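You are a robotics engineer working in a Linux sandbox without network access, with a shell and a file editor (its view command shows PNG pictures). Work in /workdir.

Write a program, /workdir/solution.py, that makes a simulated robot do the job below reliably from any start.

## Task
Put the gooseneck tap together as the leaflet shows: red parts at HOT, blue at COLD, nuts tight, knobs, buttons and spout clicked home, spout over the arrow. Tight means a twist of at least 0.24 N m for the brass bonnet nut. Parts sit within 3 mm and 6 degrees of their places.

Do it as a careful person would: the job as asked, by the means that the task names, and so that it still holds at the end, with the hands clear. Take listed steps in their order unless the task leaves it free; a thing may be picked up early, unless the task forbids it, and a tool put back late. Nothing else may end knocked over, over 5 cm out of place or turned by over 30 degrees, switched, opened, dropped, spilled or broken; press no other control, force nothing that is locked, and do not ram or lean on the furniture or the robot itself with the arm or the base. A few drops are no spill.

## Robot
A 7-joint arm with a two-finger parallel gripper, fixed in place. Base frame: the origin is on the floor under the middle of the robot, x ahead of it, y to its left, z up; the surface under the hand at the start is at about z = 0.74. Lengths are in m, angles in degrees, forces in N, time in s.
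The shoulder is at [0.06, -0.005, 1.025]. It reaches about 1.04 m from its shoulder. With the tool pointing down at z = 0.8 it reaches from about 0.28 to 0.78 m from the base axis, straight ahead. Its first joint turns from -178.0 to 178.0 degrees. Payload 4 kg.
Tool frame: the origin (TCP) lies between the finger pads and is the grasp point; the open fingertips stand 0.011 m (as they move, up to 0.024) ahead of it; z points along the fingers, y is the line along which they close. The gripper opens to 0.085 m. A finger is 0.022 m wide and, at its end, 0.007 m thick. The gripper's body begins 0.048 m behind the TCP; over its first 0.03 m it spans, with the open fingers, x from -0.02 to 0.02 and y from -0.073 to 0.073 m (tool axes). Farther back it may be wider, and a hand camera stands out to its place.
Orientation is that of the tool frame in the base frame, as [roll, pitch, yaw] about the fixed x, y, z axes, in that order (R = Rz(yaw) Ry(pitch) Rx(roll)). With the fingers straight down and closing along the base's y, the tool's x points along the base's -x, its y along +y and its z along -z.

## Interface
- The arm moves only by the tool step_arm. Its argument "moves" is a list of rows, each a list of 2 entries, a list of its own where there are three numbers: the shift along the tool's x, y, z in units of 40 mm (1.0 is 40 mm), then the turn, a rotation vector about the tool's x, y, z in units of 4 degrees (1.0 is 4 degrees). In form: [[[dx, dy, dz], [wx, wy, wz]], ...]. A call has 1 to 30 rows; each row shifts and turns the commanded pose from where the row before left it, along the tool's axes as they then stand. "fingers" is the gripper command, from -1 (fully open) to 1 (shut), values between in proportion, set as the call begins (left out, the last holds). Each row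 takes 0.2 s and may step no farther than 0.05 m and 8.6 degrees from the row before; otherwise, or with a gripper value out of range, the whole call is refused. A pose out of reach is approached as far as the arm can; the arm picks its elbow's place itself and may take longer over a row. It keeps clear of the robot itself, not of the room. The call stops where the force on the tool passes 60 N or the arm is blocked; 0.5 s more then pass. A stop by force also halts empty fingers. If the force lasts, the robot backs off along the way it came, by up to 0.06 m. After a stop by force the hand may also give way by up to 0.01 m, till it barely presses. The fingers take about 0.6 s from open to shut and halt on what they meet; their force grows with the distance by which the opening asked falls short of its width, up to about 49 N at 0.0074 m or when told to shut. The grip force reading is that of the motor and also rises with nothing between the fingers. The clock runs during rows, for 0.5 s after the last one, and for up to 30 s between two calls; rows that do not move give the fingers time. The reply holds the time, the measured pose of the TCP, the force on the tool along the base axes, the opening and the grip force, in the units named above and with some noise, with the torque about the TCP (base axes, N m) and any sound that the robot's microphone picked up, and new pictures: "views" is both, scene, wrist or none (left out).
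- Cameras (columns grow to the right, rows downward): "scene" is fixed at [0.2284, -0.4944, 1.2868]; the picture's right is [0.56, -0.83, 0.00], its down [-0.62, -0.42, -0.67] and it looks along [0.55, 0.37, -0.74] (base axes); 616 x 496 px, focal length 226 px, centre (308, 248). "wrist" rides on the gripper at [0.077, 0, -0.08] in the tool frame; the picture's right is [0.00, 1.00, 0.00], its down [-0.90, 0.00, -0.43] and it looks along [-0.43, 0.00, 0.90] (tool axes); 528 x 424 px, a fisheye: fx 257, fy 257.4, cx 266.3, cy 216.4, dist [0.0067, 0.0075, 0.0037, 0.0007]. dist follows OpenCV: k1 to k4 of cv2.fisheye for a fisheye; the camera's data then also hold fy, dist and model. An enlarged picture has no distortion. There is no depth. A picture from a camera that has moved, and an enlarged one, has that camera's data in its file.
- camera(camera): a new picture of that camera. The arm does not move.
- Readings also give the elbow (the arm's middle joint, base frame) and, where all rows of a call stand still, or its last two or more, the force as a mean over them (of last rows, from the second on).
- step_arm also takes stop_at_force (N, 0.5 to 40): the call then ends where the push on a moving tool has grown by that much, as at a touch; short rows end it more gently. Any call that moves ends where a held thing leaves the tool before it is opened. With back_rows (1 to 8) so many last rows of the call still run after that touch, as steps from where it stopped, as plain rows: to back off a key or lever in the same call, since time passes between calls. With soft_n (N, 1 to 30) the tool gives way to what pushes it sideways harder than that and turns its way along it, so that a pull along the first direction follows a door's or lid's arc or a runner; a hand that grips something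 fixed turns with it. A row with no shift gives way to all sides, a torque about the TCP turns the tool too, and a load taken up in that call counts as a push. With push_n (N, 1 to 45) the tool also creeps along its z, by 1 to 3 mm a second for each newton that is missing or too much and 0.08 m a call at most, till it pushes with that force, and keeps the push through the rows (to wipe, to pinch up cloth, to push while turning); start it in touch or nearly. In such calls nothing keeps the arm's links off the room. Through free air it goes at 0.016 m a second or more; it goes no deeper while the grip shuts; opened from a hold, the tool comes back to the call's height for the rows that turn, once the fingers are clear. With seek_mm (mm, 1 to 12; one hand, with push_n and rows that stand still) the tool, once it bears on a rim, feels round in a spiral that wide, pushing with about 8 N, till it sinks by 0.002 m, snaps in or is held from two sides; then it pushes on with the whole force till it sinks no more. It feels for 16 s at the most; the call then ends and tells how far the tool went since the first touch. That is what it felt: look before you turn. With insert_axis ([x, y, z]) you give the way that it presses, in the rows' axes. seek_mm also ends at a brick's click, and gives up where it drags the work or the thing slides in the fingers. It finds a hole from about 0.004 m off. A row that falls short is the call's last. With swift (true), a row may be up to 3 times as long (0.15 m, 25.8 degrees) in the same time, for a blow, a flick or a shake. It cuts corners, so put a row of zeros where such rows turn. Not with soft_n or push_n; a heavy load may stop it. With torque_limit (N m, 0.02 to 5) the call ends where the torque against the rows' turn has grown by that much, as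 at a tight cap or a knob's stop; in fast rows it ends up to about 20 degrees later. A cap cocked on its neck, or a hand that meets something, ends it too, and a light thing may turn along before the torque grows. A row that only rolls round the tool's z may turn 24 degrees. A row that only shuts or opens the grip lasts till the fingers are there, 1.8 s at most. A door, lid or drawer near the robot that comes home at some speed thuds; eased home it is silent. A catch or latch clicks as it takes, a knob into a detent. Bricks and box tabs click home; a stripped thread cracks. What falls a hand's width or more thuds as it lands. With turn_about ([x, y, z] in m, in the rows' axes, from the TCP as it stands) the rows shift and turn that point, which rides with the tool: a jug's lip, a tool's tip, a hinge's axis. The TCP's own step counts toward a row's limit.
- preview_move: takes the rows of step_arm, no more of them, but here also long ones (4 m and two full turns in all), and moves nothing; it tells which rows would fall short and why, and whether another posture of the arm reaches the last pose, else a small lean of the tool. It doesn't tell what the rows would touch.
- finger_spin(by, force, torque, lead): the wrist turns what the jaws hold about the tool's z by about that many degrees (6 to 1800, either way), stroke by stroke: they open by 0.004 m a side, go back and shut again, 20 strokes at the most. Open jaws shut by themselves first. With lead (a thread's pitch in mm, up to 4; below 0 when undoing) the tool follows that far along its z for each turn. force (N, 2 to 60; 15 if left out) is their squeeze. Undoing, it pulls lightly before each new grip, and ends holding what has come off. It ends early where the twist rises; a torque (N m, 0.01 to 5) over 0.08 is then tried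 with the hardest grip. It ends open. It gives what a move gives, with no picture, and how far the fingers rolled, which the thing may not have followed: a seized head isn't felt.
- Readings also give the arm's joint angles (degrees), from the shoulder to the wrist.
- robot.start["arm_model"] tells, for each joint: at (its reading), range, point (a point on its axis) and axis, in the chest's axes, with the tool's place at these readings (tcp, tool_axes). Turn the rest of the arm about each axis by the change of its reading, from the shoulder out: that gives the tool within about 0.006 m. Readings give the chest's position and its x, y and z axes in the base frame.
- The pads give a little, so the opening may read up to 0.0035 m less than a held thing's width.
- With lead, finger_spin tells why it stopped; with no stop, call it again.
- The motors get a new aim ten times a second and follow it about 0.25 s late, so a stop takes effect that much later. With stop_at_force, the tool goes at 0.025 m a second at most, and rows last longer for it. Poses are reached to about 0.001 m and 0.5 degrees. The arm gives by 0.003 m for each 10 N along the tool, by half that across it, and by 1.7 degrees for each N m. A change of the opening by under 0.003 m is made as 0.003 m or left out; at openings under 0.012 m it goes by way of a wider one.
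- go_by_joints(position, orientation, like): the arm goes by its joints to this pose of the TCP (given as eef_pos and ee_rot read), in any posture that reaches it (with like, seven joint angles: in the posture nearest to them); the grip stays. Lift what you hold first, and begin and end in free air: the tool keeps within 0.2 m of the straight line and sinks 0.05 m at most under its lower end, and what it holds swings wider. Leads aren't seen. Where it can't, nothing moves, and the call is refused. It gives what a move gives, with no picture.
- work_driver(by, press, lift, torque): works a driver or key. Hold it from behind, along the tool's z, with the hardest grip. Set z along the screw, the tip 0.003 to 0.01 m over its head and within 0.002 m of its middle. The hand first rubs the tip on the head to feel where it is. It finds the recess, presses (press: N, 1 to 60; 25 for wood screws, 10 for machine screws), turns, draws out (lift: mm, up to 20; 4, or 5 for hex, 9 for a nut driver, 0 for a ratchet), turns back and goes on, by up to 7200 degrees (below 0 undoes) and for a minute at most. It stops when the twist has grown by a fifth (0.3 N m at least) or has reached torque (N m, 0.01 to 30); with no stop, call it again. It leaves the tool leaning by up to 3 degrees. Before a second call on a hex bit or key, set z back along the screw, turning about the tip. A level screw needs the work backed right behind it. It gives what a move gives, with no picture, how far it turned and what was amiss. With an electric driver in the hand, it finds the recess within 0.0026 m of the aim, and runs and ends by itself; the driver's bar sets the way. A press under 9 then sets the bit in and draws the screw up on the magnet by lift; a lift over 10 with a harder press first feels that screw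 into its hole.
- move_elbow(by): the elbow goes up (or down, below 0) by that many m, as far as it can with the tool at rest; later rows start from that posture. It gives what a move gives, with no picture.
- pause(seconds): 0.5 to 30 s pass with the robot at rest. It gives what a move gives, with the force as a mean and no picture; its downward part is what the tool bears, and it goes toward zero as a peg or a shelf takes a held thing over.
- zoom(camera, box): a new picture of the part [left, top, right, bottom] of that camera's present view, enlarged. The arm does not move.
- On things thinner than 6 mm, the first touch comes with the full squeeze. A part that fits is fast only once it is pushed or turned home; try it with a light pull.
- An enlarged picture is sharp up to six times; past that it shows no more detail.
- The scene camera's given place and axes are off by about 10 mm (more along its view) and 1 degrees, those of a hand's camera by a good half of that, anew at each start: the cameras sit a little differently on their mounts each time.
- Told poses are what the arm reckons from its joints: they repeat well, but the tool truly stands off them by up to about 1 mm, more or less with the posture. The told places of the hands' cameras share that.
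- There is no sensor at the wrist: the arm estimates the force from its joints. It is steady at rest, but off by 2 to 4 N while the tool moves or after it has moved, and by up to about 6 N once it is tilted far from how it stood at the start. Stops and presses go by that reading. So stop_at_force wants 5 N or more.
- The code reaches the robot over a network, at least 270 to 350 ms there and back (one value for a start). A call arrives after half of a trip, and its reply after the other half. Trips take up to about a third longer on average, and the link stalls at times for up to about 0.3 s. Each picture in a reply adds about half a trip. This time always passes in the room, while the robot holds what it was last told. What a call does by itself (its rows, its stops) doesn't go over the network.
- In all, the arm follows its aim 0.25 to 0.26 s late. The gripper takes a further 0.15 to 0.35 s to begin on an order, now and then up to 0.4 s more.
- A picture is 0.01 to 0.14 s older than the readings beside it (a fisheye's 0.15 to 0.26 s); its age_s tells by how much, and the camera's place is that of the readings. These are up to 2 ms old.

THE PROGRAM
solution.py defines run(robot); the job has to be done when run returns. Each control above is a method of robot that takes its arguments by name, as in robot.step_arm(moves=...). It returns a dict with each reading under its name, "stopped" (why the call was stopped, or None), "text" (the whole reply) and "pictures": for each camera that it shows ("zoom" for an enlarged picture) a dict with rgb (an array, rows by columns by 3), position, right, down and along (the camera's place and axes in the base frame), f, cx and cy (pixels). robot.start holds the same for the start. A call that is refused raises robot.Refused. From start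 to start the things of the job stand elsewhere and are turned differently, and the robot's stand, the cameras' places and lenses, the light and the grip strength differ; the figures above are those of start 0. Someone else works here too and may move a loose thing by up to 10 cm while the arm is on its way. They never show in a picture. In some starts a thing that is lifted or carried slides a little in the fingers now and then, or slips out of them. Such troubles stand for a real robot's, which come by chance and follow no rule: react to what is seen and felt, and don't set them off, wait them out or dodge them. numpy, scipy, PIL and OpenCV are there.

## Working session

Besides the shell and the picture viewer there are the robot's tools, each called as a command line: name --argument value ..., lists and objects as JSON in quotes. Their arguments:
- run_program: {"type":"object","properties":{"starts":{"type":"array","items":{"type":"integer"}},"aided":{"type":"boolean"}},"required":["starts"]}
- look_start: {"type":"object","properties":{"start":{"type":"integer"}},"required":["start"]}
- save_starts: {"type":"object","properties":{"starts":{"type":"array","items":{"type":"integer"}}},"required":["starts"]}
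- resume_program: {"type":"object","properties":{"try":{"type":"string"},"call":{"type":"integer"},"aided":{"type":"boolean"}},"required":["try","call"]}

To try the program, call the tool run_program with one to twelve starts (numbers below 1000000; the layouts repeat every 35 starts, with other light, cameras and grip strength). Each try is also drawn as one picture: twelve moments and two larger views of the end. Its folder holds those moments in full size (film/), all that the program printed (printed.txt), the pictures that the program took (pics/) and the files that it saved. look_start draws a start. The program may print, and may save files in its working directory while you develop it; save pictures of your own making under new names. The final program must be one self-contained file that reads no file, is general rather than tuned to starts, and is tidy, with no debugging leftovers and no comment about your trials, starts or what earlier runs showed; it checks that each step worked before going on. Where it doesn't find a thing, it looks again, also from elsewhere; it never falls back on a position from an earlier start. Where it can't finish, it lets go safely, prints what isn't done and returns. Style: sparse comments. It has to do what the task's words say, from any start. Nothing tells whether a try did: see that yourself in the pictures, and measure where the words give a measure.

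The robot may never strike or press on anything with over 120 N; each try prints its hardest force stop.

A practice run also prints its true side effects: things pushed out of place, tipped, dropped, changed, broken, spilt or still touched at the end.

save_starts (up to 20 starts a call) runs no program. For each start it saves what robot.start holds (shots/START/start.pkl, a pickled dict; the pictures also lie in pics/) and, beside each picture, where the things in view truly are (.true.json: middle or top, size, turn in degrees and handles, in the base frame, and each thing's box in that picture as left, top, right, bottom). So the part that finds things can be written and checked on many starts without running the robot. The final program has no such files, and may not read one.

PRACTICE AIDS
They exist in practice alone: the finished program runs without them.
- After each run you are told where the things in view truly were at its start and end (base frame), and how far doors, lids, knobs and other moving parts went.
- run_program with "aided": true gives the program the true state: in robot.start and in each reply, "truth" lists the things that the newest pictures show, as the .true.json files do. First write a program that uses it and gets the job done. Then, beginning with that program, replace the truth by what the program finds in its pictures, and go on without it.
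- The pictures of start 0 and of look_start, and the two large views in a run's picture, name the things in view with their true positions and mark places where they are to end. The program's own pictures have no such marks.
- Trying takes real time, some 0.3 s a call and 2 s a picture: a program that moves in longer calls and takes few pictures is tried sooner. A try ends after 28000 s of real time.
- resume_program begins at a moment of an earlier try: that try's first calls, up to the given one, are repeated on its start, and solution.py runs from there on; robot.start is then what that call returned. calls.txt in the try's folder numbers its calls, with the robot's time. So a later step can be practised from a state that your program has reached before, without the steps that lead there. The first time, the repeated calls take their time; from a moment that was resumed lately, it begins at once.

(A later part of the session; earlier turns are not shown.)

run_program --starts '[11,19,9,12,13,14,15,16]' --aided true

```text
start 11: the program ran to its end; ended at 1053 s after 381 calls; force stops 0; side effects: none; picture: runs/023_start11/film.png
truly, at the start (base frame, m): red cartridge middle [0.675, 0.419, 0.766], turned -59.0 degrees; blue cartridge middle [0.507, 0.027, 0.766], turned 149.0 degrees; chrome spout collar middle [0.484, -0.103, 0.756], turned 148.0 degrees; brass bonnet nut middle [0.576, 0.243, 0.748], turned 103.0 degrees; brass bonnet nut middle [0.64, 0.229, 0.748], turned -151.0 degrees; white tap knob middle [0.342, -0.158, 0.755], turned 112.0 degrees; white tap knob middle [0.481, -0.466, 0.755], turned 175.0 degrees; red index button middle [0.425, 0.306, 0.747], turned 80.0 degrees; blue index button middle [0.484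, 0.132, 0.747], turned -74.0 degrees; gooseneck spout middle [0.666, -0.35, 0.835], turned -90.0 degrees
truly, at the end (base frame, m): chrome spout collar middle [0.61, -0.05, 0.806], turned 44.0 degrees; brass bonnet nut middle [0.61, -0.151, 0.81], turned -7.0 degrees; brass bonnet nut middle [0.61, 0.052, 0.81], turned -137.0 degrees; white tap knob middle [0.61, 0.052, 0.835], turned 147.0 degrees; white tap knob middle [0.61, -0.151, 0.835], turned -145.0 degrees; red index button middle [0.61, 0.052, 0.852], turned 24.0 degrees; blue index button middle [0.61, -0.151, 0.852], turned -98.0 degrees; gooseneck spout middle [0.558, -0.05, 0.885], turned -90.0 degrees
cartridge: the part slipped out of the fingers
nut: the part slipped out of the fingers
knob: the part slipped out of the fingers
button: the part slipped out of the fingers
button: the part slipped out of the fingers
collar: the part slipped out of the fingers
spout: the part slipped out of the fingers
The tap is assembled.

start 19: the program ran to its end; ended at 420 s after 169 calls; force stops 0; side effects: none; picture: runs/023_start19/film.png
truly, at the start (base frame, m): red cartridge middle [0.374, 0.562, 0.766], turned -64.0 degrees; blue cartridge middle [0.399, 0.751, 0.766], turned -27.0 degrees; chrome spout collar middle [0.554, 0.202, 0.756], turned 74.0 degrees; brass bonnet nut middle [0.357, 0.626, 0.748], turned -72.0 degrees; brass bonnet nut middle [0.441, 0.37, 0.748], turned -9.0 degrees; white tap knob middle [0.699, 0.152, 0.755], turned -72.0 degrees; white tap knob middle [0.668, 0.002, 0.755], turned 130.0 degrees; blue index button middle [0.238, 0.487, 0.747], turned 85.0 degrees; gooseneck spout middle [0.86, 0.224, 0.835], turned -45.0 degrees
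truly, at the end (base frame, m): red cartridge middle [0.536, 0.468, 0.818], turned -157.0 degrees; blue cartridge middle [0.672, 0.365, 0.803], turned -38.0 degrees; chrome spout collar middle [0.554, 0.202, 0.756], turned 74.0 degrees; brass bonnet nut middle [0.357, 0.626, 0.748], turned -72.0 degrees; brass bonnet nut middle [0.441, 0.37, 0.748], turned -9.0 degrees; white tap knob middle [0.699, 0.152, 0.755], turned -72.0 degrees; white tap knob middle [0.668, 0.002, 0.755], turned 130.0 degrees; red index button middle [0.275, 0.657, 0.747], turned 65.0 degrees; blue index button middle [0.238, 0.487, 0.747], turned 85.0 degrees; gooseneck spout middle [0.86, 0.224, 0.835], turned -45.0 degrees
cartridge: the part slipped out of the fingers
cartridge: the part slipped out of the fingers
cartridge: there is no room to take the blue cartridge
cartridge: there is no room to take the blue cartridge
cartridge: there is no room to take the blue cartridge
cartridge: there is no room to take the blue cartridge
cartridge: there is no room to take the blue cartridge
cartridge: there is no room to take the blue cartridge
cartridge: there is no room to take the blue cartridge
cartridge: there is no room to take the blue cartridge
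cartridge: there is no room to take the blue cartridge
cartridge: there is no room to take the blue cartridge
cartridge: there is no room to take the blue cartridge
cartridge: there is no room to take the blue cartridge
cartridge: there is no room to take the blue cartridge
cartridge: there is no room to take the blue cartridge
cartridge: there is no room to take the blue cartridge
cartridge: there is no room to take the blue cartridge
cartridge: there is no room to take the blue cartridge
cartridge: there is no room to take the blue cartridge
cartridge: there is no room to take the blue cartridge
Stopped: the cartridge could not be fitted. Not done: cartridge at COLD, nut at HOT, nut at COLD, knob at HOT, knob at COLD, button at HOT, button at COLD, collar, spout.

start 9: the program ran to its end; ended at 1192 s after 390 calls; force stops 0; side effects: none; picture: runs/023_start9/film.png
truly, at the start (base frame, m): red cartridge middle [0.618, 0.492, 0.766], turned 9.0 degrees; blue cartridge middle [0.73, 0.115, 0.766], turned 147.0 degrees; chrome spout collar middle [0.732, -0.043, 0.756], turned -94.0 degrees; brass bonnet nut middle [0.785, 0.434, 0.748], turned 6.0 degrees; brass bonnet nut middle [0.601, 0.388, 0.748], turned 77.0 degrees; white tap knob middle [0.475, -0.008, 0.755], turned 76.0 degrees; white tap knob middle [0.556, -0.048, 0.755], turned -107.0 degrees; red index button middle [0.463, 0.403, 0.747], turned 180.0 degrees; blue index button middle [0.547, 0.388, 0.747], turned -44.0 degrees; gooseneck spout middle [0.666, -0.15, 0.835], turned -90.0 degrees
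truly, at the end (base frame, m): chrome spout collar middle [0.61, 0.151, 0.806], turned -64.0 degrees; brass bonnet nut middle [0.61, 0.049, 0.81], turned 104.0 degrees; brass bonnet nut middle [0.61, 0.252, 0.81], turned 72.0 degrees; white tap knob middle [0.61, 0.252, 0.835], turned 96.0 degrees; white tap knob middle [0.61, 0.049, 0.835], turned -139.0 degrees; red index button middle [0.61, 0.252, 0.852], turned 150.0 degrees; blue index button middle [0.61, 0.049, 0.852], turned -73.0 degrees; gooseneck spout middle [0.558, 0.15, 0.885], turned -90.0 degrees
nut: the part slipped out of the fingers
knob: the part slipped out of the fingers
collar: the part slipped out of the fingers
collar: the collar is no longer there
collar: the collar is not as it was
collar: there is no room to take the collar
collar: the collar is no longer there
spout: the part slipped out of the fingers
The tap is assembled.

start 12: the program ran to its end; ended at 1110 s after 380 calls; force stops 0; side effects: none; picture: runs/023_start12/film.png
truly, at the start (base frame, m): red cartridge middle [0.742, -0.036, 0.766], turned 16.0 degrees; blue cartridge middle [0.502, -0.052, 0.766], turned 73.0 degrees; chrome spout collar middle [0.426, -0.183, 0.756], turned -37.0 degrees; brass bonnet nut middle [0.632, 0.138, 0.748], turned 169.0 degrees; brass bonnet nut middle [0.527, 0.066, 0.748], turned 115.0 degrees; white tap knob middle [0.425, -0.414, 0.755], turned -34.0 degrees; white tap knob middle [0.405, -0.498, 0.755], turned 67.0 degrees; red index button middle [0.345, 0.034, 0.747], turned -26.0 degrees; blue index button middle [0.424, -0.113, 0.747], turned -100.0 degrees; gooseneck spout middle [0.666, -0.5, 0.835], turned -90.0 degrees
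truly, at the end (base frame, m): chrome spout collar middle [0.611, -0.2, 0.806], turned -87.0 degrees; brass bonnet nut middle [0.61, -0.301, 0.81], turned 134.0 degrees; brass bonnet nut middle [0.61, -0.098, 0.81], turned 93.0 degrees; white tap knob middle [0.61, -0.301, 0.835], turned -6.0 degrees; white tap knob middle [0.61, -0.098, 0.835], turned 117.0 degrees; red index button middle [0.61, -0.098, 0.852], turned -41.0 degrees; blue index button middle [0.61, -0.301, 0.852], turned 84.0 degrees; gooseneck spout middle [0.558, -0.199, 0.885], turned -90.0 degrees
cartridge: the part slipped out of the fingers
cartridge: the part slipped out of the fingers
nut: the part slipped out of the fingers
knob: the part slipped out of the fingers
button: the part slipped out of the fingers
button: the part slipped out of the fingers
spout: the part slipped out of the fingers
The tap is assembled.

start 13: the program ran to its end; ended at 1812 s after 511 calls; force stops 0; side effects: none; picture: runs/023_start13/film.png
truly, at the start (base frame, m): red cartridge middle [0.603, 0.171, 0.766], turned 128.0 degrees; blue cartridge middle [0.72, 0.089, 0.766], turned 111.0 degrees; chrome spout collar middle [0.447, -0.388, 0.756], turned 166.0 degrees; brass bonnet nut middle [0.625, 0.277, 0.748], turned 24.0 degrees; brass bonnet nut middle [0.481, 0.056, 0.748], turned -96.0 degrees; white tap knob middle [0.626, -0.322, 0.755], turned -78.0 degrees; white tap knob middle [0.614, -0.505, 0.755], turned 74.0 degrees; red index button middle [0.408, 0.181, 0.747], turned -103.0 degrees; blue index button middle [0.531, 0.136, 0.747], turned -58.0 degrees; gooseneck spout middle [0.666, -0.4, 0.835], turned -90.0 degrees
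truly, at the end (base frame, m): chrome spout collar middle [0.61, -0.1, 0.806], turned 126.0 degrees; brass bonnet nut middle [0.61, -0.201, 0.81], turned -20.0 degrees; brass bonnet nut middle [0.61, 0.002, 0.81], turned -109.0 degrees; white tap knob middle [0.61, 0.002, 0.835], turned -168.0 degrees; white tap knob middle [0.61, -0.201, 0.835], turned 63.0 degrees; red index button middle [0.61, 0.002, 0.852], turned -103.0 degrees; blue index button middle [0.61, -0.201, 0.852], turned -99.0 degrees; gooseneck spout middle [0.619, -0.213, 0.767], turned 161.0 degrees
cartridge: the part slipped out of the fingers
nut: the fingers did not close on the nut
nut: the nut is no longer there
button: the part slipped out of the fingers
button: the red button is not as it was
button: the red button is not as it was
button: the red button is not as it was
spout: the part slipped out of the fingers
spout: the fingers did not close on the spout
spout: the spout is no longer there
spout: the spout is no longer there
spout: the spout is no longer there
spout: the spout is no longer there
spout: the spout is no longer there
spout: the fingers did not close on the spout
spout: the spout is no longer there
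spout: the spout is no longer there
spout: the spout is no longer there
spout: the spout is no longer there
spout: the spout is no longer there
spout: the spout is no longer there
spout: the spout is no longer there
spout: the spout is no longer there
spout: the spout is no longer there
spout: the spout is no longer there
spout: the spout is no longer there
spout: the spout is no longer there
Stopped: the spout could not be fitted. Not done: spout.

start 14: the program ran to its end; ended at 1288 s after 448 calls; force stops 0; side effects: none; picture: runs/023_start14/film.png
truly, at the start (base frame, m): red cartridge middle [0.466, -0.056, 0.766], turned -90.0 degrees; blue cartridge middle [0.849, 0.005, 0.766], turned 6.0 degrees; chrome spout collar middle [0.762, -0.069, 0.756], turned 176.0 degrees; brass bonnet nut middle [0.555, 0.235, 0.748], turned 34.0 degrees; brass bonnet nut middle [0.629, 0.116, 0.748], turned -175.0 degrees; white tap knob middle [0.381, -0.202, 0.755], turned -31.0 degrees; white tap knob middle [0.433, -0.297, 0.755], turned -79.0 degrees; red index button middle [0.633, 0.289, 0.747], turned 65.0 degrees; blue index button middle [0.566, 0.165, 0.747], turned 138.0 degrees; gooseneck spout middle [0.716, -0.4, 0.835], turned -90.0 degrees
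truly, at the end (base frame, m): chrome spout collar middle [0.66, -0.1, 0.806], turned 106.0 degrees; brass bonnet nut middle [0.66, 0.002, 0.81], turned -16.0 degrees; brass bonnet nut middle [0.66, -0.201, 0.81], turned 15.0 degrees; white tap knob middle [0.66, 0.002, 0.835], turned -1.0 degrees; white tap knob middle [0.66, -0.201, 0.835], turned -59.0 degrees; red index button middle [0.66, 0.002, 0.852], turned 6.0 degrees; blue index button middle [0.66, -0.201, 0.852], turned 98.0 degrees; gooseneck spout middle [0.608, -0.099, 0.885], turned -91.0 degrees
cartridge: the part slipped out of the fingers
cartridge: the part slipped out of the fingers
nut: the part slipped out of the fingers
button: the part slipped out of the fingers
spout: the part slipped out of the fingers
spout: the part slipped out of the fingers
The tap is assembled.

start 15: the program ran to its end; ended at 773 s after 253 calls; force stops 0; side effects: none; picture: runs/023_start15/film.png
truly, at the start (base frame, m): red cartridge middle [0.353, 0.266, 0.766], turned -102.0 degrees; blue cartridge middle [0.458, 0.122, 0.766], turned 13.0 degrees; chrome spout collar middle [0.762, -0.107, 0.756], turned -58.0 degrees; brass bonnet nut middle [0.581, 0.322, 0.748], turned 61.0 degrees; brass bonnet nut middle [0.58, 0.257, 0.748], turned 100.0 degrees; white tap knob middle [0.369, -0.162, 0.755], turned 127.0 degrees; white tap knob middle [0.453, -0.133, 0.755], turned 45.0 degrees; red index button middle [0.518, 0.309, 0.747], turned -87.0 degrees; blue index button middle [0.536, 0.152, 0.747], turned 4.0 degrees; gooseneck spout middle [0.666, -0.35, 0.835], turned -90.0 degrees
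truly, at the end (base frame, m): 
cartridge: the part slipped out of the fingers
cartridge: the part slipped out of the fingers
nut: the part slipped out of the fingers
nut: there is no room to take the nut
nut: there is no room to take the nut
nut: the nut is no longer there
nut: there is no room to take the nut
nut: the nut is no longer there
nut: the nut is no longer there
nut: the nut is no longer there
nut: the nut is no longer there
nut: there is no room to take the nut
Stopped: no nut was found. Not done: nut at COLD, knob at HOT, knob at COLD, button at HOT, button at COLD, collar, spout.

start 16: the program ran to its end; ended at 1140 s after 342 calls; force stops 0; side effects: none; picture: runs/023_start16/film.png
truly, at the start (base frame, m): red cartridge middle [0.615, 0.156, 0.766], turned -19.0 degrees; blue cartridge middle [0.725, -0.105, 0.766], turned 19.0 degrees; chrome spout collar middle [0.54, -0.384, 0.756], turned -24.0 degrees; brass bonnet nut middle [0.588, 0.244, 0.748], turned 125.0 degrees; brass bonnet nut middle [0.498, 0.019, 0.748], turned -170.0 degrees; white tap knob middle [0.442, -0.242, 0.755], turned 93.0 degrees; white tap knob middle [0.338, -0.304, 0.755], turned 175.0 degrees; red index button middle [0.368, 0.136, 0.747], turned -163.0 degrees; blue index button middle [0.443, 0.067, 0.747], turned -84.0 degrees; gooseneck spout middle [0.666, -0.45, 0.835], turned -90.0 degrees
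truly, at the end (base frame, m): red cartridge middle [0.611, -0.048, 0.818], turned -38.0 degrees; blue cartridge middle [0.611, -0.251, 0.818], turned -1.0 degrees; chrome spout collar middle [0.54, -0.384, 0.756], turned -24.0 degrees; brass bonnet nut middle [0.61, -0.048, 0.81], turned 102.0 degrees; brass bonnet nut middle [0.467, -0.246, 0.748], turned 24.0 degrees; white tap knob middle [0.371, -0.236, 0.755], turned 158.0 degrees; white tap knob middle [0.338, -0.304, 0.755], turned 175.0 degrees; red index button middle [0.368, 0.136, 0.747], turned -163.0 degrees; blue index button middle [0.443, 0.067, 0.747], turned -84.0 degrees; gooseneck spout middle [0.666, -0.45, 0.835], turned -90.0 degrees
nut: the part slipped out of the fingers
nut: the part slipped out of the fingers
nut: the nut is no longer there
nut: there is no room to take the nut
nut: there is no room to take the nut
nut: there is no room to take the nut
nut: the nut is no longer there
nut: there is no room to take the nut
nut: there is no room to take the nut
nut: there is no room to take the nut
nut: there is no room to take the nut
nut: there is no room to take the nut
nut: there is no room to take the nut
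nut: there is no room to take the nut
nut: there is no room to take the nut
nut: there is no room to take the nut
nut: there is no room to take the nut
nut: there is no room to take the nut
nut: there is no room to take the nut
nut: there is no room to take the nut
nut: there is no room to take the nut
Stopped: the nut could not be fitted. Not done: nut at COLD, knob at HOT, knob at COLD, button at HOT, button at COLD, collar, spout.
```

```bash
cd /workdir; wc -l src/*.py; cat dev/tr.sh; ls runs | tail -20; cat src/a_base.py
```

```text
  254 src/a_base.py
  196 src/b_view.py
  207 src/c_arm.py
   62 src/d_table.py
  355 src/e_scene.py
  156 src/f_plan.py
  505 src/g_job.py
 1735 total
#!/bin/bash
# tr.sh run from to
awk -F'[][]' -v a=$2 -v b=$3 '$2>=a && $2<=b' runs/$1/trace.txt | grep -vE "^\[[0-9]+\] (target|sight|spin|gripped|    stopped: (stopped in row [0-9]+: the force|the twist)|   stopped: (stopped in row [0-9]+: the force|the twist)|    heard|inserted)" | sed -E 's/([0-9]\.[0-9]{3})[0-9]/\1/g; s/ +/ /g' | cut -c1-${4:-140}
020_start5
020_start6
020_start7
020_start8
021_start1
021_start19
021_start3
021_start8
022_start11
022_start19
022_start2
022_start9
023_start11
023_start12
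023_start13
023_start14
023_start15
023_start16
023_start19
023_start9
"""Assembles the gooseneck tap: cartridges, nuts, knobs, buttons, collar, spout."""
from collections import Counter, namedtuple
from contextlib import suppress
from itertools import product
from operator import itemgetter

import cv2
import numpy as np
from numpy.lib.stride_tricks import sliding_window_view
from scipy.optimize import least_squares
from scipy.spatial import ConvexHull, cKDTree
from scipy.spatial.transform import Rotation

MM = 0.001
X, Y, Z = np.eye(3)


class Failed(Exception):
    """A step did not work; it may be tried again."""


class GivenUp(Exception):
    """The job can't be finished."""


# ---------------------------------------------------------------- geometry

def unit(v):
    return v / (np.linalg.norm(v, axis=-1, keepdims=True) + 1e-12)


def turn(vector):
    """Rotation matrix of a rotation vector in degrees."""
    return Rotation.from_rotvec(vector, degrees=True).as_matrix()


def turn_of(R):
    return Rotation.from_matrix(R).as_rotvec(degrees=True)


def angle(a, b):
    return np.degrees(np.arctan2(np.linalg.norm(np.cross(a, b)), a @ b))


def swing(a, b):
    """Shortest rotation that takes direction a to direction b."""
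    return turn(unit(np.cross(a, b) + 1e-9 * X) * angle(a, b))


def bearing(v):
    return np.degrees(np.arctan2(v[1], v[0]))


def wrap(degrees):
    return (degrees + 180) % 360 - 180


def apart(a, b):
    """Horizontal distance."""
    return np.linalg.norm((a - b)[..., :2], axis=-1)


class Pose:
    def __init__(self, p=(0, 0, 0), R=np.eye(3)):
        self.p, self.R = np.array(p, float), np.array(R, float)

    def __matmul__(self, other):
        return Pose(self(other.p), self.R @ other.R)

    def __call__(self, points):
        return np.asarray(points) @ self.R.T + self.p

    def __add__(self, shift):
        return Pose(self.p + shift, self.R)

    def local(self, points):
        return (points - self.p) @ self.R

    def inverse(self):
        return Pose(-self.p @ self.R, self.R.T)

    def turned(self, R, about):
        return Pose(about + R @ (self.p - about), R @ self.R)

    @property
    def axis(self):
        return self.R[:, 2]


def doubt(shift, rotation=(0, 0, 0), frame=np.eye(3)):
    """Typical errors along (mm) and about (degrees) a frame's axes, as rows of (shift, turn)."""
    return np.kron(np.eye(2), frame.T) * np.r_[np.multiply(shift, MM), rotation][:, None]


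RESTING = doubt((2, 2, 0.3), (0, 0, 5))
STEADY = doubt((2, 2, 1), (0.3, 0.3, 3))
WOBBLY = doubt((2, 2, 0.5), (1, 1, 3))


# ---------------------------------------------------------------- the parts

class Turned:
    """A solid of revolution, given by the (radius, height) corners of its section in mm."""
    CELL = 0.1 * MM

    def __init__(self, *corners, rims=True):
        self.corners = np.array(corners, float) * MM
        self.radius, self.height = self.corners.max(0)
        self.walls = list(zip(self.corners, np.roll(self.corners, -1, 0)))
        self.rims = [c for c in self.corners if c[0] > 0 and rims]
        cells = np.round(self.corners / self.CELL).astype(np.int32) + 4
        section = np.zeros(cells.max(0)[::-1] + 5, np.uint8)
        cv2.fillPoly(section, [cells], 1)
        section[:, :4] = section[:, 4:5]
        self.section = cv2.erode(section, np.ones((5, 5), np.uint8))

    def holds(self, points):
        cells = np.stack([points[..., 2], np.hypot(points[..., 0], points[..., 1])]) / self.CELL
        row, column = (np.clip(c + 4.5, 0, n - 1).astype(int)
                       for c, n in zip(cells, self.section.shape))
        return self.section[row, column] > 0

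    @staticmethod
    def circle(r, h, spacing):
        t = np.linspace(0, 2 * np.pi, int(2 * np.pi * r / spacing) + 3, endpoint=False)
        return np.column_stack([r * np.cos(t), r * np.sin(t), np.full_like(t, h)])

    @staticmethod
    def along(a, b, spacing):
        count = int(np.linalg.norm(b - a) / spacing) + 1
        return a + (b - a) * (np.arange(count)[:, None] + 0.5) / count

    def skin(self):
        levels = [*self.corners, *np.vstack([self.along(a, b, 6 * MM) for a, b in self.walls])]
        return np.vstack([self.circle(r, h, 6 * MM) for r, h in levels])

    def outline(self, eye, spacing):
        """Points and tangents of the rims and of the silhouette seen from eye."""
        points = [np.zeros((0, 3))] + [self.circle(r, h, spacing) for r, h in self.rims]
        tangents = [unit(np.cross(Z, p)) for p in points]
        for a, b in self.walls:
            dr, dh = b - a
            if abs(dh) < 1.5 * MM or a[0] + b[0] == 0:
                continue
            cosine = (a[0] + dr / dh * (eye[2] - a[1])) / (np.hypot(*eye[:2]) + 1e-9)
            for side in (-1, 1) if abs(cosine) < 1 else ():
                t = np.arctan2(eye[1], eye[0]) + side * np.arccos(cosine)
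                plane = np.array([[np.cos(t), np.sin(t), 0], Z])
                points.append(self.along(a, b, spacing) @ plane)
                tangents.append(np.tile(unit((b - a) @ plane), (len(points[-1]), 1)))
        return np.vstack(points), np.vstack(tangents)


def gooseneck():
    """Spigot and riser, the arch as short pipes in the x-z plane, and the outlet."""
    riser = Turned((0, 0), (8, 0), (10, 3.5), (10, 30), (18, 30), (18, 34), (10.6, 42.7),
                   (9.5, 42.7), (9.5, 119), (0, 119))
    riser.rims.pop()
    outlet = Turned((0, 0), (11.5, 0), (11.5, 16), (0, 16))
    pipe = Turned((0, 0), (9.5, 0), (9.5, 14.5), (0, 14.5), rims=False)
    pieces = [(Pose(), riser), (Pose([110 * MM, 0, 93 * MM]), outlet),
              (Pose([110 * MM, 0, 106 * MM]), pipe)]
    for a in range(0, 180, 15):
        start = np.array([55, 0, 119]) * MM - turn(a * Y) @ X * 55 * MM
        pieces.append((Pose(start, turn((a + 7.5) * Y)), pipe))
    return pieces


SHAPES = {kind: [(Pose(), Turned(*section))] for kind, section in {
    'seat': [(9.45, 0), (13.5, 0), (13.5, 22), (10.46, 22), (9.45, 21)],
    'socket': [(10.35, 0), (15, 0), (15, 32), (11.57, 32), (10.35, 30.8)],
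    'stand': [(10.5, 0), (24, 0), (24, 30), (10.5, 30)],
    'cartridge': [(0, 0), (8.4, 0), (8.95, 1.4), (8.9, 21), (12, 21), (12, 23), (4.5, 23.3),
                  (4.4, 51), (3.2, 52.2), (0, 52.2)],
    'nut': [(14.4, 0), (17.9, 0), (18, 12.6), (16.6, 16.7), (5.2, 16.7), (5.2, 14), (14.4, 13)],
    'knob': [(4.8, 0), (17.5, 0), (22.5, 4.2), (23.15, 24.6), (20.1, 30.7), (10.2, 30.7),
             (9.35, 29.6), (9.35, 24.6), (4.8, 24.6)],
    'button': [(0, 0), (7.9, 0), (8.95, 1), (8.95, 6.6), (11.95, 6.6), (11.95, 12.6), (10, 14.7),
               (0, 14.7)],
    'collar': [(15.6, 0), (25, 0), (25.2, 7.7), (19.05, 31.7), (15.4, 31.7)],
}.items()}
SHAPES['spout'] = gooseneck()
SKINS = {kind: np.vstack([at(solid.skin()) for at, solid in pieces])
         for kind, pieces in SHAPES.items()}


class Thing:
    """A part or tube; its pose has the origin at the foot and z along the axis."""

    def __init__(self, kind, pose, colour=None):
        self.kind, self.pose, self.colour, self.doubt = kind, pose, colour, RESTING
        self.radius, self.height = SHAPES[kind][0][1].radius, SHAPES[kind][0][1].height

    def at(self, pose):
        return Thing(self.kind, pose, self.colour)

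    def moved(self, motion):
        return self.at(motion @ self.pose)

    def turned(self, rotation):
        return self.at(self.pose.turned(turn(rotation), self.middle))

    def pieces(self):
        return [(self.pose @ at, solid) for at, solid in SHAPES[self.kind]]

    def skin(self):
        return self.pose(SKINS[self.kind])

    def cuts(self, others):
        """Whether it would have to pass through any of them."""
        skin = self.skin()
        return any(solid.holds(at.local(skin)).mean() > 0.03
                   for thing in others for at, solid in thing.pieces())

    def __str__(self):
        return f'{self.colour} {self.kind}' if self.colour else self.kind

    @property
    def middle(self):
        return self.pose(Z * self.height / 2)

    @property
    def top(self):
        return self.pose(Z * self.height)

    @property
    def upright(self):
        return angle(self.pose.axis, Z) < 12


# ---------------------------------------------------------------- the hand

OPEN = 0.085


def fingertip(opening):
    """How far the fingertips stand ahead of the TCP."""
    return np.sqrt(0.05715 ** 2 - (opening / 2 - 0.0054) ** 2) - 0.0325


def hand_boxes(opening):
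    """The hand as boxes (low corner, high corner) in the tool frame; the pads come first."""
    y, z = opening / 2 / MM, fingertip(opening) / MM
    finger = np.array([[(-11, y, z - 38), (11, y + 8, z)],
                       [(-11, y, z - 40), (11, y + 15, z - 4)],
                       [(-14, y + 3, z - 55), (14, y + 26, z - 30)],
                       [(-20, y + 3, -62), (20, y + 36, z - 42)]])
    body = [[(-20, -73, -100), (20, 73, -55)], [(-20, -42, -100), (20, 42, -48)],
            [(-38, -38, -140), (38, 38, -78)], [(-46, -46, -350), (46, 46, -140)],
            [(-56, -19, -123), (-30, 19, -82)], [(30, -16, -118), (98, 16, -78)],
            [(30, -47, -171), (79, 47, -136)]]
    fingers = np.stack([finger, np.sort(finger * (1, -1, 1), axis=1)], 1).reshape(-1, 2, 3)
    return np.vstack([fingers, body]) * MM
```

```bash
cd /workdir; cat src/b_view.py src/c_arm.py src/d_table.py
```

```text
# ---------------------------------------------------------------- seeing

class View:
    """A picture with its camera; hand is (tool pose, opening) at the time it was taken."""

    def __init__(self, picture, hand, camera=None):
        self.picture, self.hand = picture, hand
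        self.rgb = picture['rgb'].astype(np.float32)
        self.focal = np.array([picture['f'], picture.get('fy', picture['f'])])
        self.centre = np.array([picture['cx'], picture['cy']])
        self.dist = picture['dist'] if picture.get('model') == 'fisheye' else None
        self.camera = camera or camera_of(picture)
        self.soft = cv2.GaussianBlur(np.sqrt(self.rgb + 4), (0, 0), 0.8)
        self.fields = {}

    def bend(self, t):
        return 1 + sum(k * t ** (2 * i + 2) for i, k in enumerate(self.dist))

    def pixel(self, points):
        v = self.camera.local(points)
        if self.dist is None:
            scale = 1 / np.maximum(v[..., 2], 1e-4)
        else:
            r = np.hypot(v[..., 0], v[..., 1]) + 1e-12
            t = np.arctan2(r, v[..., 2])
            scale = t * self.bend(t) / r
        return self.centre + self.focal * v[..., :2] * scale[..., None]

    def on_plane(self, pixels, point, normal=Z):
        xy = (pixels - self.centre) / self.focal
        r = np.linalg.norm(xy, axis=-1, keepdims=True) + 1e-12
        t = np.arctan(r)
        for _ in range(8) if self.dist is not None else ():
            t = r / self.bend(t)
        rays = np.concatenate([xy / r * np.sin(t), np.cos(t)], -1) @ self.camera.R.T
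        depths = (point - self.camera.p) @ normal / (rays @ normal)
        return self.camera.p + rays * depths[..., None]

    def ray(self, point):
        return unit(point - self.camera.p)

    def grain(self, point):
        """Size of a pixel at that point."""
        return np.linalg.norm(point - self.camera.p) / self.focal[0]

    def covers(self, points):
        uv = self.pixel(points)
        return np.all((uv > 2) & (uv < np.array(self.rgb.shape[1::-1]) - 3), axis=-1)

    def sample(self, image, points):
        return cv2.remap(image, self.pixel(points).astype(np.float32), None, cv2.INTER_LINEAR)

    def behind_hand(self, points):
        tool, opening = self.hand
        eye = tool.local(self.camera.p)
        rays = tool.local(points) - eye + 1e-9
        hidden = np.zeros(points.shape[:-1], bool)
        for box in hand_boxes(opening) + np.array([[-0.7], [0.7]]) * MM:
            if np.any((eye < box[0] - 0.01) | (eye > box[1] + 0.01)):
                a, b = (box[0] - eye) / rays, (box[1] - eye) / rays
                enter, leave = np.minimum(a, b).max(-1), np.maximum(a, b).min(-1)
                hidden |= (enter < leave) & (enter < 1) & (leave > 0)
        return hidden

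    def outline(self, things, others=(), spacing=MM):
        """Visible edge points of the things, with the directions across those edges."""
        eye = self.camera.p
        points, tangents = [], []
        for at, solid in (piece for thing in things for piece in thing.pieces()):
            p, t = solid.outline(at.local(eye), spacing)
            points.append(at(p))
            tangents.append(t @ at.R.T)
        points, tangents = np.vstack(points), np.vstack(tangents)
        shown = self.covers(points) & ~self.behind_hand(points)
        points, tangents = points[shown], tangents[shown]
        rays = unit(eye - points)
        steps = np.r_[0.5:4:0.5, 4:30:1.3, 30:130:4] * MM
        shown = np.ones(len(points), bool)
        for at, solid in (piece for thing in (*things, *others) for piece in thing.pieces()):
            miss = np.linalg.norm(np.cross(at(Z * solid.height / 2) - points, rays), axis=1)
            near = shown & (miss < np.hypot(solid.radius, solid.height / 2))
            line = at.local(points[near])[:, None] + (rays[near] @ at.R)[:, None] * steps[:, None]
            shown[near] = ~solid.holds(line).any(1)
        return points[shown], unit(np.cross(rays, tangents))[shown]

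    def field(self, shrink):
        """Edge directions of the shrunk picture as complex numbers, with the angle doubled."""
        if shrink not in self.fields:
            small = cv2.GaussianBlur(self.soft, (0, 0), 0.45 * shrink)
            size = np.array(self.rgb.shape[1::-1]) // shrink
            small = cv2.warpAffine(small, np.eye(2, 3) / shrink, [int(n) for n in size])
            g = (cv2.Sobel(small, cv2.CV_32F, 1, 0) + 1j * cv2.Sobel(small, cv2.CV_32F, 0, 1)) / 8
            self.fields[shrink] = (g * g).sum(-1) / ((abs(g) ** 2).sum(-1) + 0.2 ** 2)
        return self.fields[shrink]

    def match(self, things, others=(), span=0.0, cell=0.4 * MM, errors=RESTING):
        """Slides the outline over the picture: (score from 0 to 1, the likeliest shift)."""
        points, across = self.outline(things, others, 2.5 * cell)
        if len(points) < 15:
            return 0.0, np.zeros(3)
        middle = points.mean(0)
        shrink = max(1, round(cell / self.grain(middle)))
        reach = int(span / self.grain(middle) / shrink) + 1
        uv = self.pixel(points)
        along = self.pixel(points + np.cross(across, self.ray(points)) * 1e-4) - uv
        wanted = -np.exp(-2j * np.arctan2(along[:, 1], along[:, 0]))
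        field = np.pad(self.field(shrink), (reach, reach + 2))
        column, row = np.round(uv / shrink).astype(int).T
        windows = sliding_window_view(field, (2 * reach + 1,) * 2)[row, column]
        scores = np.tensordot(wanted.astype(np.complex64), windows, 1).real / len(points)
        best = np.array(np.unravel_index(scores.argmax(), scores.shape))[::-1] - reach
        normal = np.linalg.solve(errors[:, :3].T @ errors[:, :3], self.ray(middle))
        found = self.on_plane(self.pixel(middle) + best * shrink, middle, normal)
        return float(scores.max()), found - middle

    def edges(self, points, across, reach):
        """How far across the outline points the picture's edges lie, and how clear they are."""
        step = 0.5 * self.grain(points.mean(0))
        reach = max(reach, 4 * step)
        offsets = np.arange(-int(reach / step) - 4, int(reach / step) + 5) * step
        strip = self.sample(self.soft, points[:, None] + across[:, None] * offsets[:, None])
        slope = np.linalg.norm(strip[:, 4:] - strip[:, :-4], axis=-1)
        offsets = offsets[2:-2]
        before, peak, after = slope[:, :-2], slope[:, 1:-1], slope[:, 2:]
        worth = np.sqrt(peak) * np.exp(-(offsets[1:-1] / reach) ** 2)
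        worth *= (peak >= before) & (peak > after)
        row, best = np.arange(len(points)), worth.argmax(1)
        before, peak, after = before[row, best], peak[row, best], after[row, best]
        fine = 0.5 * (before - after) / np.minimum(before - 2 * peak + after, -1e-6)
        weights = (worth[row, best] > 0) * peak ** 2 / (peak ** 2 + 0.5 ** 2)
        return offsets[best + 1] + np.clip(fine, -1, 1) * step, weights

    def fit(self, things, others, errors, reach):
        """The joint motion of the things that lays their outline on the picture's edges."""
        motion, amounts = Pose(), np.zeros(len(errors))
        pivot = things[0].middle
        for reach in np.geomspace(reach, 0.35 * MM, 4 + int(reach / MM)):
            points, across = self.outline([thing.moved(motion) for thing in things], others)
            if len(points) < 15:
                break
            offsets, weights = self.edges(points, across, reach)
            slopes = np.hstack([across, np.radians(np.cross(points - pivot, across))]) @ errors.T
            amounts = robust_solve(slopes, offsets + slopes @ amounts, weights, amounts, reach)
            shift, rotation = np.split(amounts @ errors, 2)
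            motion = Pose().turned(turn(rotation), pivot) + shift
        return motion

    def locate(self, things, others, span, errors=RESTING, reach=1.2 * MM):
        """How well the things are seen near their supposed place, and how they are off it."""
        motion = Pose(self.match(things, others, span, errors=errors)[1])
        motion = self.fit([thing.moved(motion) for thing in things], others, errors, reach) @ motion
        return self.match([thing.moved(motion) for thing in things], others)[0], motion

    def best_of(self, guesses, others, span, errors=RESTING, cell=0.8 * MM, share=0.05):
        """The guess at a part that the picture bears out best, set right: (score, part)."""
        def refined(part):
            score, motion = self.locate([part], others, 1.5 * MM, errors, 2 * cell)
            return score, part.moved(motion)

        rough = [self.match([part], others, span, cell, errors) for part in guesses]
        likely = np.argsort([-score for score, _ in rough])[:4 + int(share * len(guesses))]
        best = max((refined(guesses[i].moved(Pose(rough[i][1]))) for i in likely), key=itemgetter(0))
        return max(best, refined(best[1]), key=itemgetter(0))

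    def cover(self, clouds, margin):
        """Mask of the parts of the picture that lie behind these convex clouds of points."""
        mask = np.zeros(self.rgb.shape[:2], np.uint8)
        for points in clouds:
            points = points[self.camera.local(points)[:, 2] > 0.01]
            if len(points):
                cv2.fillConvexPoly(mask, cv2.convexHull(self.pixel(points).astype(np.int32)), 1)
        return cv2.dilate(mask, np.ones((2 * margin + 1,) * 2, np.uint8)) > 0

    def changes(self, earlier, level):
        """Mask of what differs from an earlier view from the same place."""
        pixels = np.moveaxis(np.indices(self.rgb.shape[:2])[::-1], 0, -1)
        before = earlier.sample(earlier.soft, self.on_plane(pixels, level * Z))
        near = np.ones((3, 3))
        beyond = np.maximum(self.soft - cv2.dilate(before, near), cv2.erode(before, near) - self.soft)
        return beyond.max(-1) > 0.7


def camera_of(picture):
    axes = np.column_stack([picture['right'], picture['down'], picture['along']])
    return Pose(picture['position'], Rotation.from_matrix(axes).as_matrix())


def robust_solve(slopes, offsets, weights, amounts, reach):
    """Least squares that discounts stray edges, with a unit prior on each amount."""
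    for scale in reach * np.array([1, 0.6, 0.4, 0.25, 0.2, 0.2]):
        w = weights / (1 + ((offsets - slopes @ amounts) / scale) ** 2) / (0.25 * MM) ** 2
        normal = slopes.T @ (slopes * w[:, None]) + np.eye(len(amounts))
        amounts = np.linalg.solve(normal, slopes.T @ (w * offsets))
    return amounts



# ---------------------------------------------------------------- moving

SHOULDER = np.array([0.06, -0.005, 1.025])
UPPER_ARM, FOREARM, HAND = 0.421, 0.314, 0.31
LONGEST = 0.727
DOWN = np.diag([1.0, -1.0, -1.0])
STILL = [[0, 0, 0], [0, 0, 0]]


class Dropped(Failed):
    """The held part has left the fingers."""


def attitude(heading, lean=0):
    """Tool with its camera toward a heading, and its tip leaning that way."""
    return turn(heading * Z) @ turn(-lean * Y) @ DOWN


def to_polar(tool):
    """Radius, bearing, height, twist against the bearing, and the two parts of the tilt."""
    offset = tool.p - SHOULDER
    tilt = swing(-Z, tool.axis)
    twist = bearing(tilt.T @ tool.R[:, 0])
    return np.array([np.hypot(*offset[:2]), bearing(offset), tool.p[2],
                     wrap(twist - bearing(offset)), *(turn_of(tilt) @ turn(twist * Z))[:2]])


def from_polar(radius, azimuth, height, twist=0, roll=0, pitch=0):
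    place = SHOULDER * (1, 1, 0) + turn(azimuth * Z) @ [radius, 0, height]
    return Pose(place, turn((azimuth + twist) * Z) @ turn([roll, pitch, 0]) @ DOWN)


def lookout(azimuth):
    return from_polar(0.42, azimuth, 1.10, pitch=-25)


def between(a, b, step):
    """Poses after a up to b; long ways sweep round the robot and never wind the wrist up."""
    def shares(length, degrees):
        return np.linspace(0, 1, int(max(length / step, degrees / 7)) + 2)[1:]

    shift, rotation = b.p - a.p, turn_of(b.R @ a.R.T)
    if apart(a.p, b.p) < 0.15 and np.linalg.norm(rotation) < 20:
        return [Pose(a.p + shift * share, turn(rotation * share) @ a.R)
                for share in shares(np.linalg.norm(shift), np.linalg.norm(rotation))]
    a, b = to_polar(a), to_polar(b)
    d = b - a
    length = np.linalg.norm([d[0], np.radians(d[1]) * max(a[0], b[0]), d[2]])
    return [from_polar(*(a + d * share))
            for share in shares(length, abs(d[1] + d[3]) + np.hypot(d[4], d[5]))]


def wrist_of(tool):
    return tool.p - HAND * tool.axis - SHOULDER


def wrist_bend(tool):
    """Angle between forearm and hand with the elbow up."""
    wrist = wrist_of(tool)
    span = np.linalg.norm(wrist)
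    cosine = (span ** 2 + FOREARM ** 2 - UPPER_ARM ** 2) / (2 * span * FOREARM)
    dip = turn(unit(np.cross(Z, wrist)) * np.degrees(np.arccos(np.clip(cosine, -1, 1))))
    return angle(dip @ wrist, tool.axis)


def within_reach(tool):
    """The pose, moved toward the robot or away from it as far as the arm demands."""
    wrist = wrist_of(tool)
    out = np.hypot(*wrist[:2])
    nearest = np.interp(wrist[2], (0.1, 0.3), (0.26, 0.17))
    farthest = np.sqrt(max(LONGEST ** 2 - wrist[2] ** 2, 0))
    outward = unit(wrist * (1, 1, 0))
    tool += outward * (np.clip(out, nearest, farthest) - out)
    for _ in range(12):
        if wrist_bend(tool) < 107:
            break
        tool += outward * -4 * MM
    return tool


def reachable(tool):
    return apart(within_reach(tool).p, tool.p) == 0 and abs(to_polar(tool)[3]) < 150


class Arm:
    """The robot's controls.

    held is the part in the fingers, posed in the tool frame; clicks counts the catches that
    were heard to take, less those that were heard to let go.
    """

    def __init__(self, robot):
        self.robot = robot
        self.clicks, self.held, self.stuck = 0, None, False
        self.note(robot.start)
        self.aim = self.tool
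        self.wide = robot.start['pictures']['wrist']
        self.mount = self.tool.inverse() @ camera_of(self.wide)

    def note(self, reply):
        self.reply, self.opening = reply, reply['opening']
        self.tool = Pose(reply['eef_pos'],
                         Rotation.from_euler('xyz', reply['ee_rot'], degrees=True).as_matrix())
        heard = ' '.join(line for line in reply['text'].splitlines() if line.startswith('heard'))
        self.clicks += heard.count('snap') + heard.count('click') - heard.count('pop')

    def call(self, control, **arguments):
        try:
            self.note(control(**arguments))
        except self.robot.Refused as refusal:
            self.aim, self.stuck = self.tool, True
            raise Failed(f'a move was refused: {refusal}') from refusal
        if self.held and (self.opening < 4 * MM or self.reply['gripper_force'] < 8):
            self.aim, self.held = self.tool, None
            raise Dropped('the part slipped out of the fingers')

    def follow(self, poses, rest=2, opening=None, **options):
        """Runs through the poses; False if the arm was stopped on the way."""
        if opening is not None:
            options['fingers'] = float(np.clip(1 - 2 * opening / OPEN, -1, 1))
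        poses = [*poses, *[poses[-1] if poses else self.aim] * rest]
        for first in range(0, len(poses), 30):
            rows = []
            for pose in poses[first:first + 30]:
                step, self.aim = self.aim.inverse() @ pose, pose
                rows.append([(step.p / 0.04).round(7).tolist(),
                             (turn_of(step.R) / 4).round(7).tolist()])
            self.call(self.robot.step_arm, moves=rows, **options)
            short = 'out of reach' in self.reply['text']
            if short or self.reply['stopped']:
                self.aim, self.stuck = self.tool, short
                return False
        return True

    def go(self, *stations, step=0.03, **options):
        """A move through free air."""
        poses = [pose for a, b in zip((self.aim, *stations), stations)
                 for pose in between(a, b, step)]
        if not self.follow([within_reach(pose) for pose in poses], **options):
            raise Failed('the arm was held up on its way')
        self.recentre()

    def back_off(self, shift):
        """A short retreat from a touch, whose easing may be taken for a stop."""
        goal = self.aim + shift
        if not self.follow([within_reach(pose) for pose in between(self.aim, goal, 0.012)]):
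            self.go(goal)
        self.recentre()

    def recentre(self):
        """Rows are relative, so the reckoned aim is drawn toward the readings at rest."""
        error = self.aim.inverse() @ self.tool
        share = 1 if np.linalg.norm(error.p) > 1.5 * MM else 0.4
        self.aim = self.aim @ Pose(error.p * share, turn(turn_of(error.R) * share))

    def feel(self, target, force=7, step=2 * MM):
        """Moves till the target or a touch; True at a touch."""
        return not self.follow(between(self.aim, target, step), stop_at_force=force)

    def seek(self):
        """Feels round for the opening under the held part, and pushes it down into that."""
        self.call(self.robot.step_arm, moves=[STILL] * 3, push_n=8, seek_mm=4,
                  insert_axis=(-self.tool.R[2]).tolist())
        self.aim = self.tool

    def spin(self, degrees, torque):
        """Turns the nut between the fingers; gives how far, and whether the torque was reached."""
        self.call(self.robot.finger_spin, by=degrees, force=15, torque=torque,
                  lead=1.5 if degrees > 0 else -1.5)
        self.aim = self.tool
        return self.reply.get('fingers rolled', 0), 'torque asked' in self.reply['text']

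    def fingers(self, opening):
        self.follow([], rest=1, opening=opening)

    def unwind(self, tool):
        """Goes by the joints to a high pose, in the plain elbow-up posture."""
        self.call(self.robot.go_by_joints, position=tool.p.tolist(),
                  orientation=Rotation.from_matrix(tool.R).as_euler('xyz', degrees=True).tolist(),
                  like=[float(bearing(wrist_of(tool))), 10, 0, 90, 0, 60, 0])
        self.aim, self.stuck = tool, False
        self.follow([])
        self.recentre()

    def view(self, picture):
        return View(picture, (self.tool, self.opening), self.tool @ self.mount)

    def look(self):
        return self.view(self.robot.camera(camera='wrist')['pictures']['wrist'])

    def zoom(self, things, margin):
        """An enlarged picture of the things and what lies within margin of them."""
        wide = self.view(self.wide)
        points = np.vstack([thing.skin() for thing in things])
        points = points[wide.covers(points)]
        if len(points) < 10:
            return self.look()
        uv = wide.pixel(points)
        low, high = uv.min(0), uv.max(0)
        half = max((high - low).max() / 2 + margin / wide.grain(points.mean(0)), 30)
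        size = np.array(wide.rgb.shape[1::-1])
        half = min(half, size.min() / 2)
        middle = np.clip((low + high) / 2, half, size - half)
        box = [int(n) for n in (*(middle - half), *(middle + half))]
        return self.view(self.robot.zoom(camera='wrist', box=box)['pictures']['zoom'])

# ---------------------------------------------------------------- the table

def colours(view):
    """Masks of the colours that matter; tan is wood or brass, pale is white or chrome."""
    r, g, b = np.moveaxis(cv2.GaussianBlur(view.rgb, (0, 0), 0.7) + 6, -1, 0)
    red = (r > 1.7 * g) & (r > 1.5 * b) & (g < 1.6 * b) & (r > 40)
    blue = (b > 1.42 * g) & (b > 1.7 * r) & (b > 40)
    tan = (r > 1.5 * b) & (g > 1.25 * b) & (r > 0.9 * g) & (r > 45) & ~red
    pale = (r > 0.86 * g) & (r > 0.8 * b) & (g > 75) & ~red & ~tan
    table = (r < 0.84 * g) & (b > 0.7 * g) & (g > 18) & ~blue
    masks = dict(red=red, blue=blue, tan=tan, pale=pale, table=table, other=~table,
                 label=red | blue)
    return {name: mask.astype(np.float32) for name, mask in masks.items()}


# How the fixtures look from above: (colour, weight, x range, range of |y|) in mm.
BOARD = [('other', 1, (-35, 55), (0, 145)), ('tan', 1, (32, 58), (0, 65)),
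         ('label', 1, (34, 54), (75, 128)), ('table', 0.5, (80, 95), (0, 150)),
         ('table', 0.5, (-40, 60), (175, 190))]
RACK = [('tan', 1, (-22, 22), (0, 62)), ('table', 0.4, (-25, 25), (70, 90)),
        ('table', 0.3, (30, 48), (0, 65)), ('table', 0.3, (-48, -30), (0, 65))]
STAND = [('tan', 1, (-23, 23), (10, 23)), ('pale', 0.3, (-10, 10), (0, 10)),
         ('table', 0.4, (-30, 30), (35, 55)), ('table', 0.2, (35, 55), (0, 30)),
         ('table', 0.2, (-55, -35), (0, 30))]
LEAFLET = [('other', 1, (-40, 0), (0, 205)), ('table', 0.6, (0, 30), (0, 210)),
           ('table', 0.6, (-30, 0), (220, 260))]


def find_fixture(views, pattern, z, cell=4 * MM, taken=()):
    """Where at height z a pattern fits the pictures best: (score from 0 to 1, pose)."""
    xs, ys = np.arange(-0.25, 1.3, cell), np.arange(-1.2, 1.2, cell)
    grid = np.stack(np.broadcast_arrays(xs, ys[:, None], z), -1)
    names = sorted({name for name, *_ in pattern})
    plan, seen = 0, 1e-6
    for view in views:
        masks = colours(view)
        shown = view.covers(grid) & ~view.behind_hand(grid)
        layers = view.sample(np.dstack([masks[name] for name in names] + [view.rgb.max(-1)]), grid)
        shown = (shown & (layers[..., -1] > 6))[..., None]
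        plan, seen = plan + layers[..., :-1] * shown, seen + shown
    plan = (plan / seen).astype(np.float32)
    for points in taken:
        cells = ((points - grid[0, 0])[:, :2] / cell).astype(np.int32)
        cv2.fillConvexPoly(plan, cv2.convexHull(cells), 0)
    half = int(max(np.hypot(max(map(abs, x)), y[1]) for *_, x, y in pattern) * MM / cell) + 1
    ticks = np.arange(-half, half + 1) * cell / MM
    patch = np.stack(np.broadcast_arrays(ticks, ticks[:, None], 0), -1)

    def best_at(yaw):
        x, y, _ = np.moveaxis(patch @ turn(yaw * Z), -1, 0)
        template = np.zeros((*x.shape, len(names)), np.float32)
        for name, weight, (x0, x1), (y0, y1) in pattern:
            area = (x0 <= x) & (x <= x1) & (y0 <= abs(y)) & (abs(y) <= y1)
            template[..., names.index(name)] += weight * area / area.sum()
        _, score, _, (i, j) = cv2.minMaxLoc(cv2.matchTemplate(plan, template, cv2.TM_CCORR))
        return score / template.sum(), yaw, i, j

    rough = max(map(best_at, range(0, 360, 8)))[1]
    score, yaw, i, j = max(map(best_at, range(rough - 5, rough + 6)))
    return score, Pose(grid[j + half, i + half], turn(yaw * Z))
```

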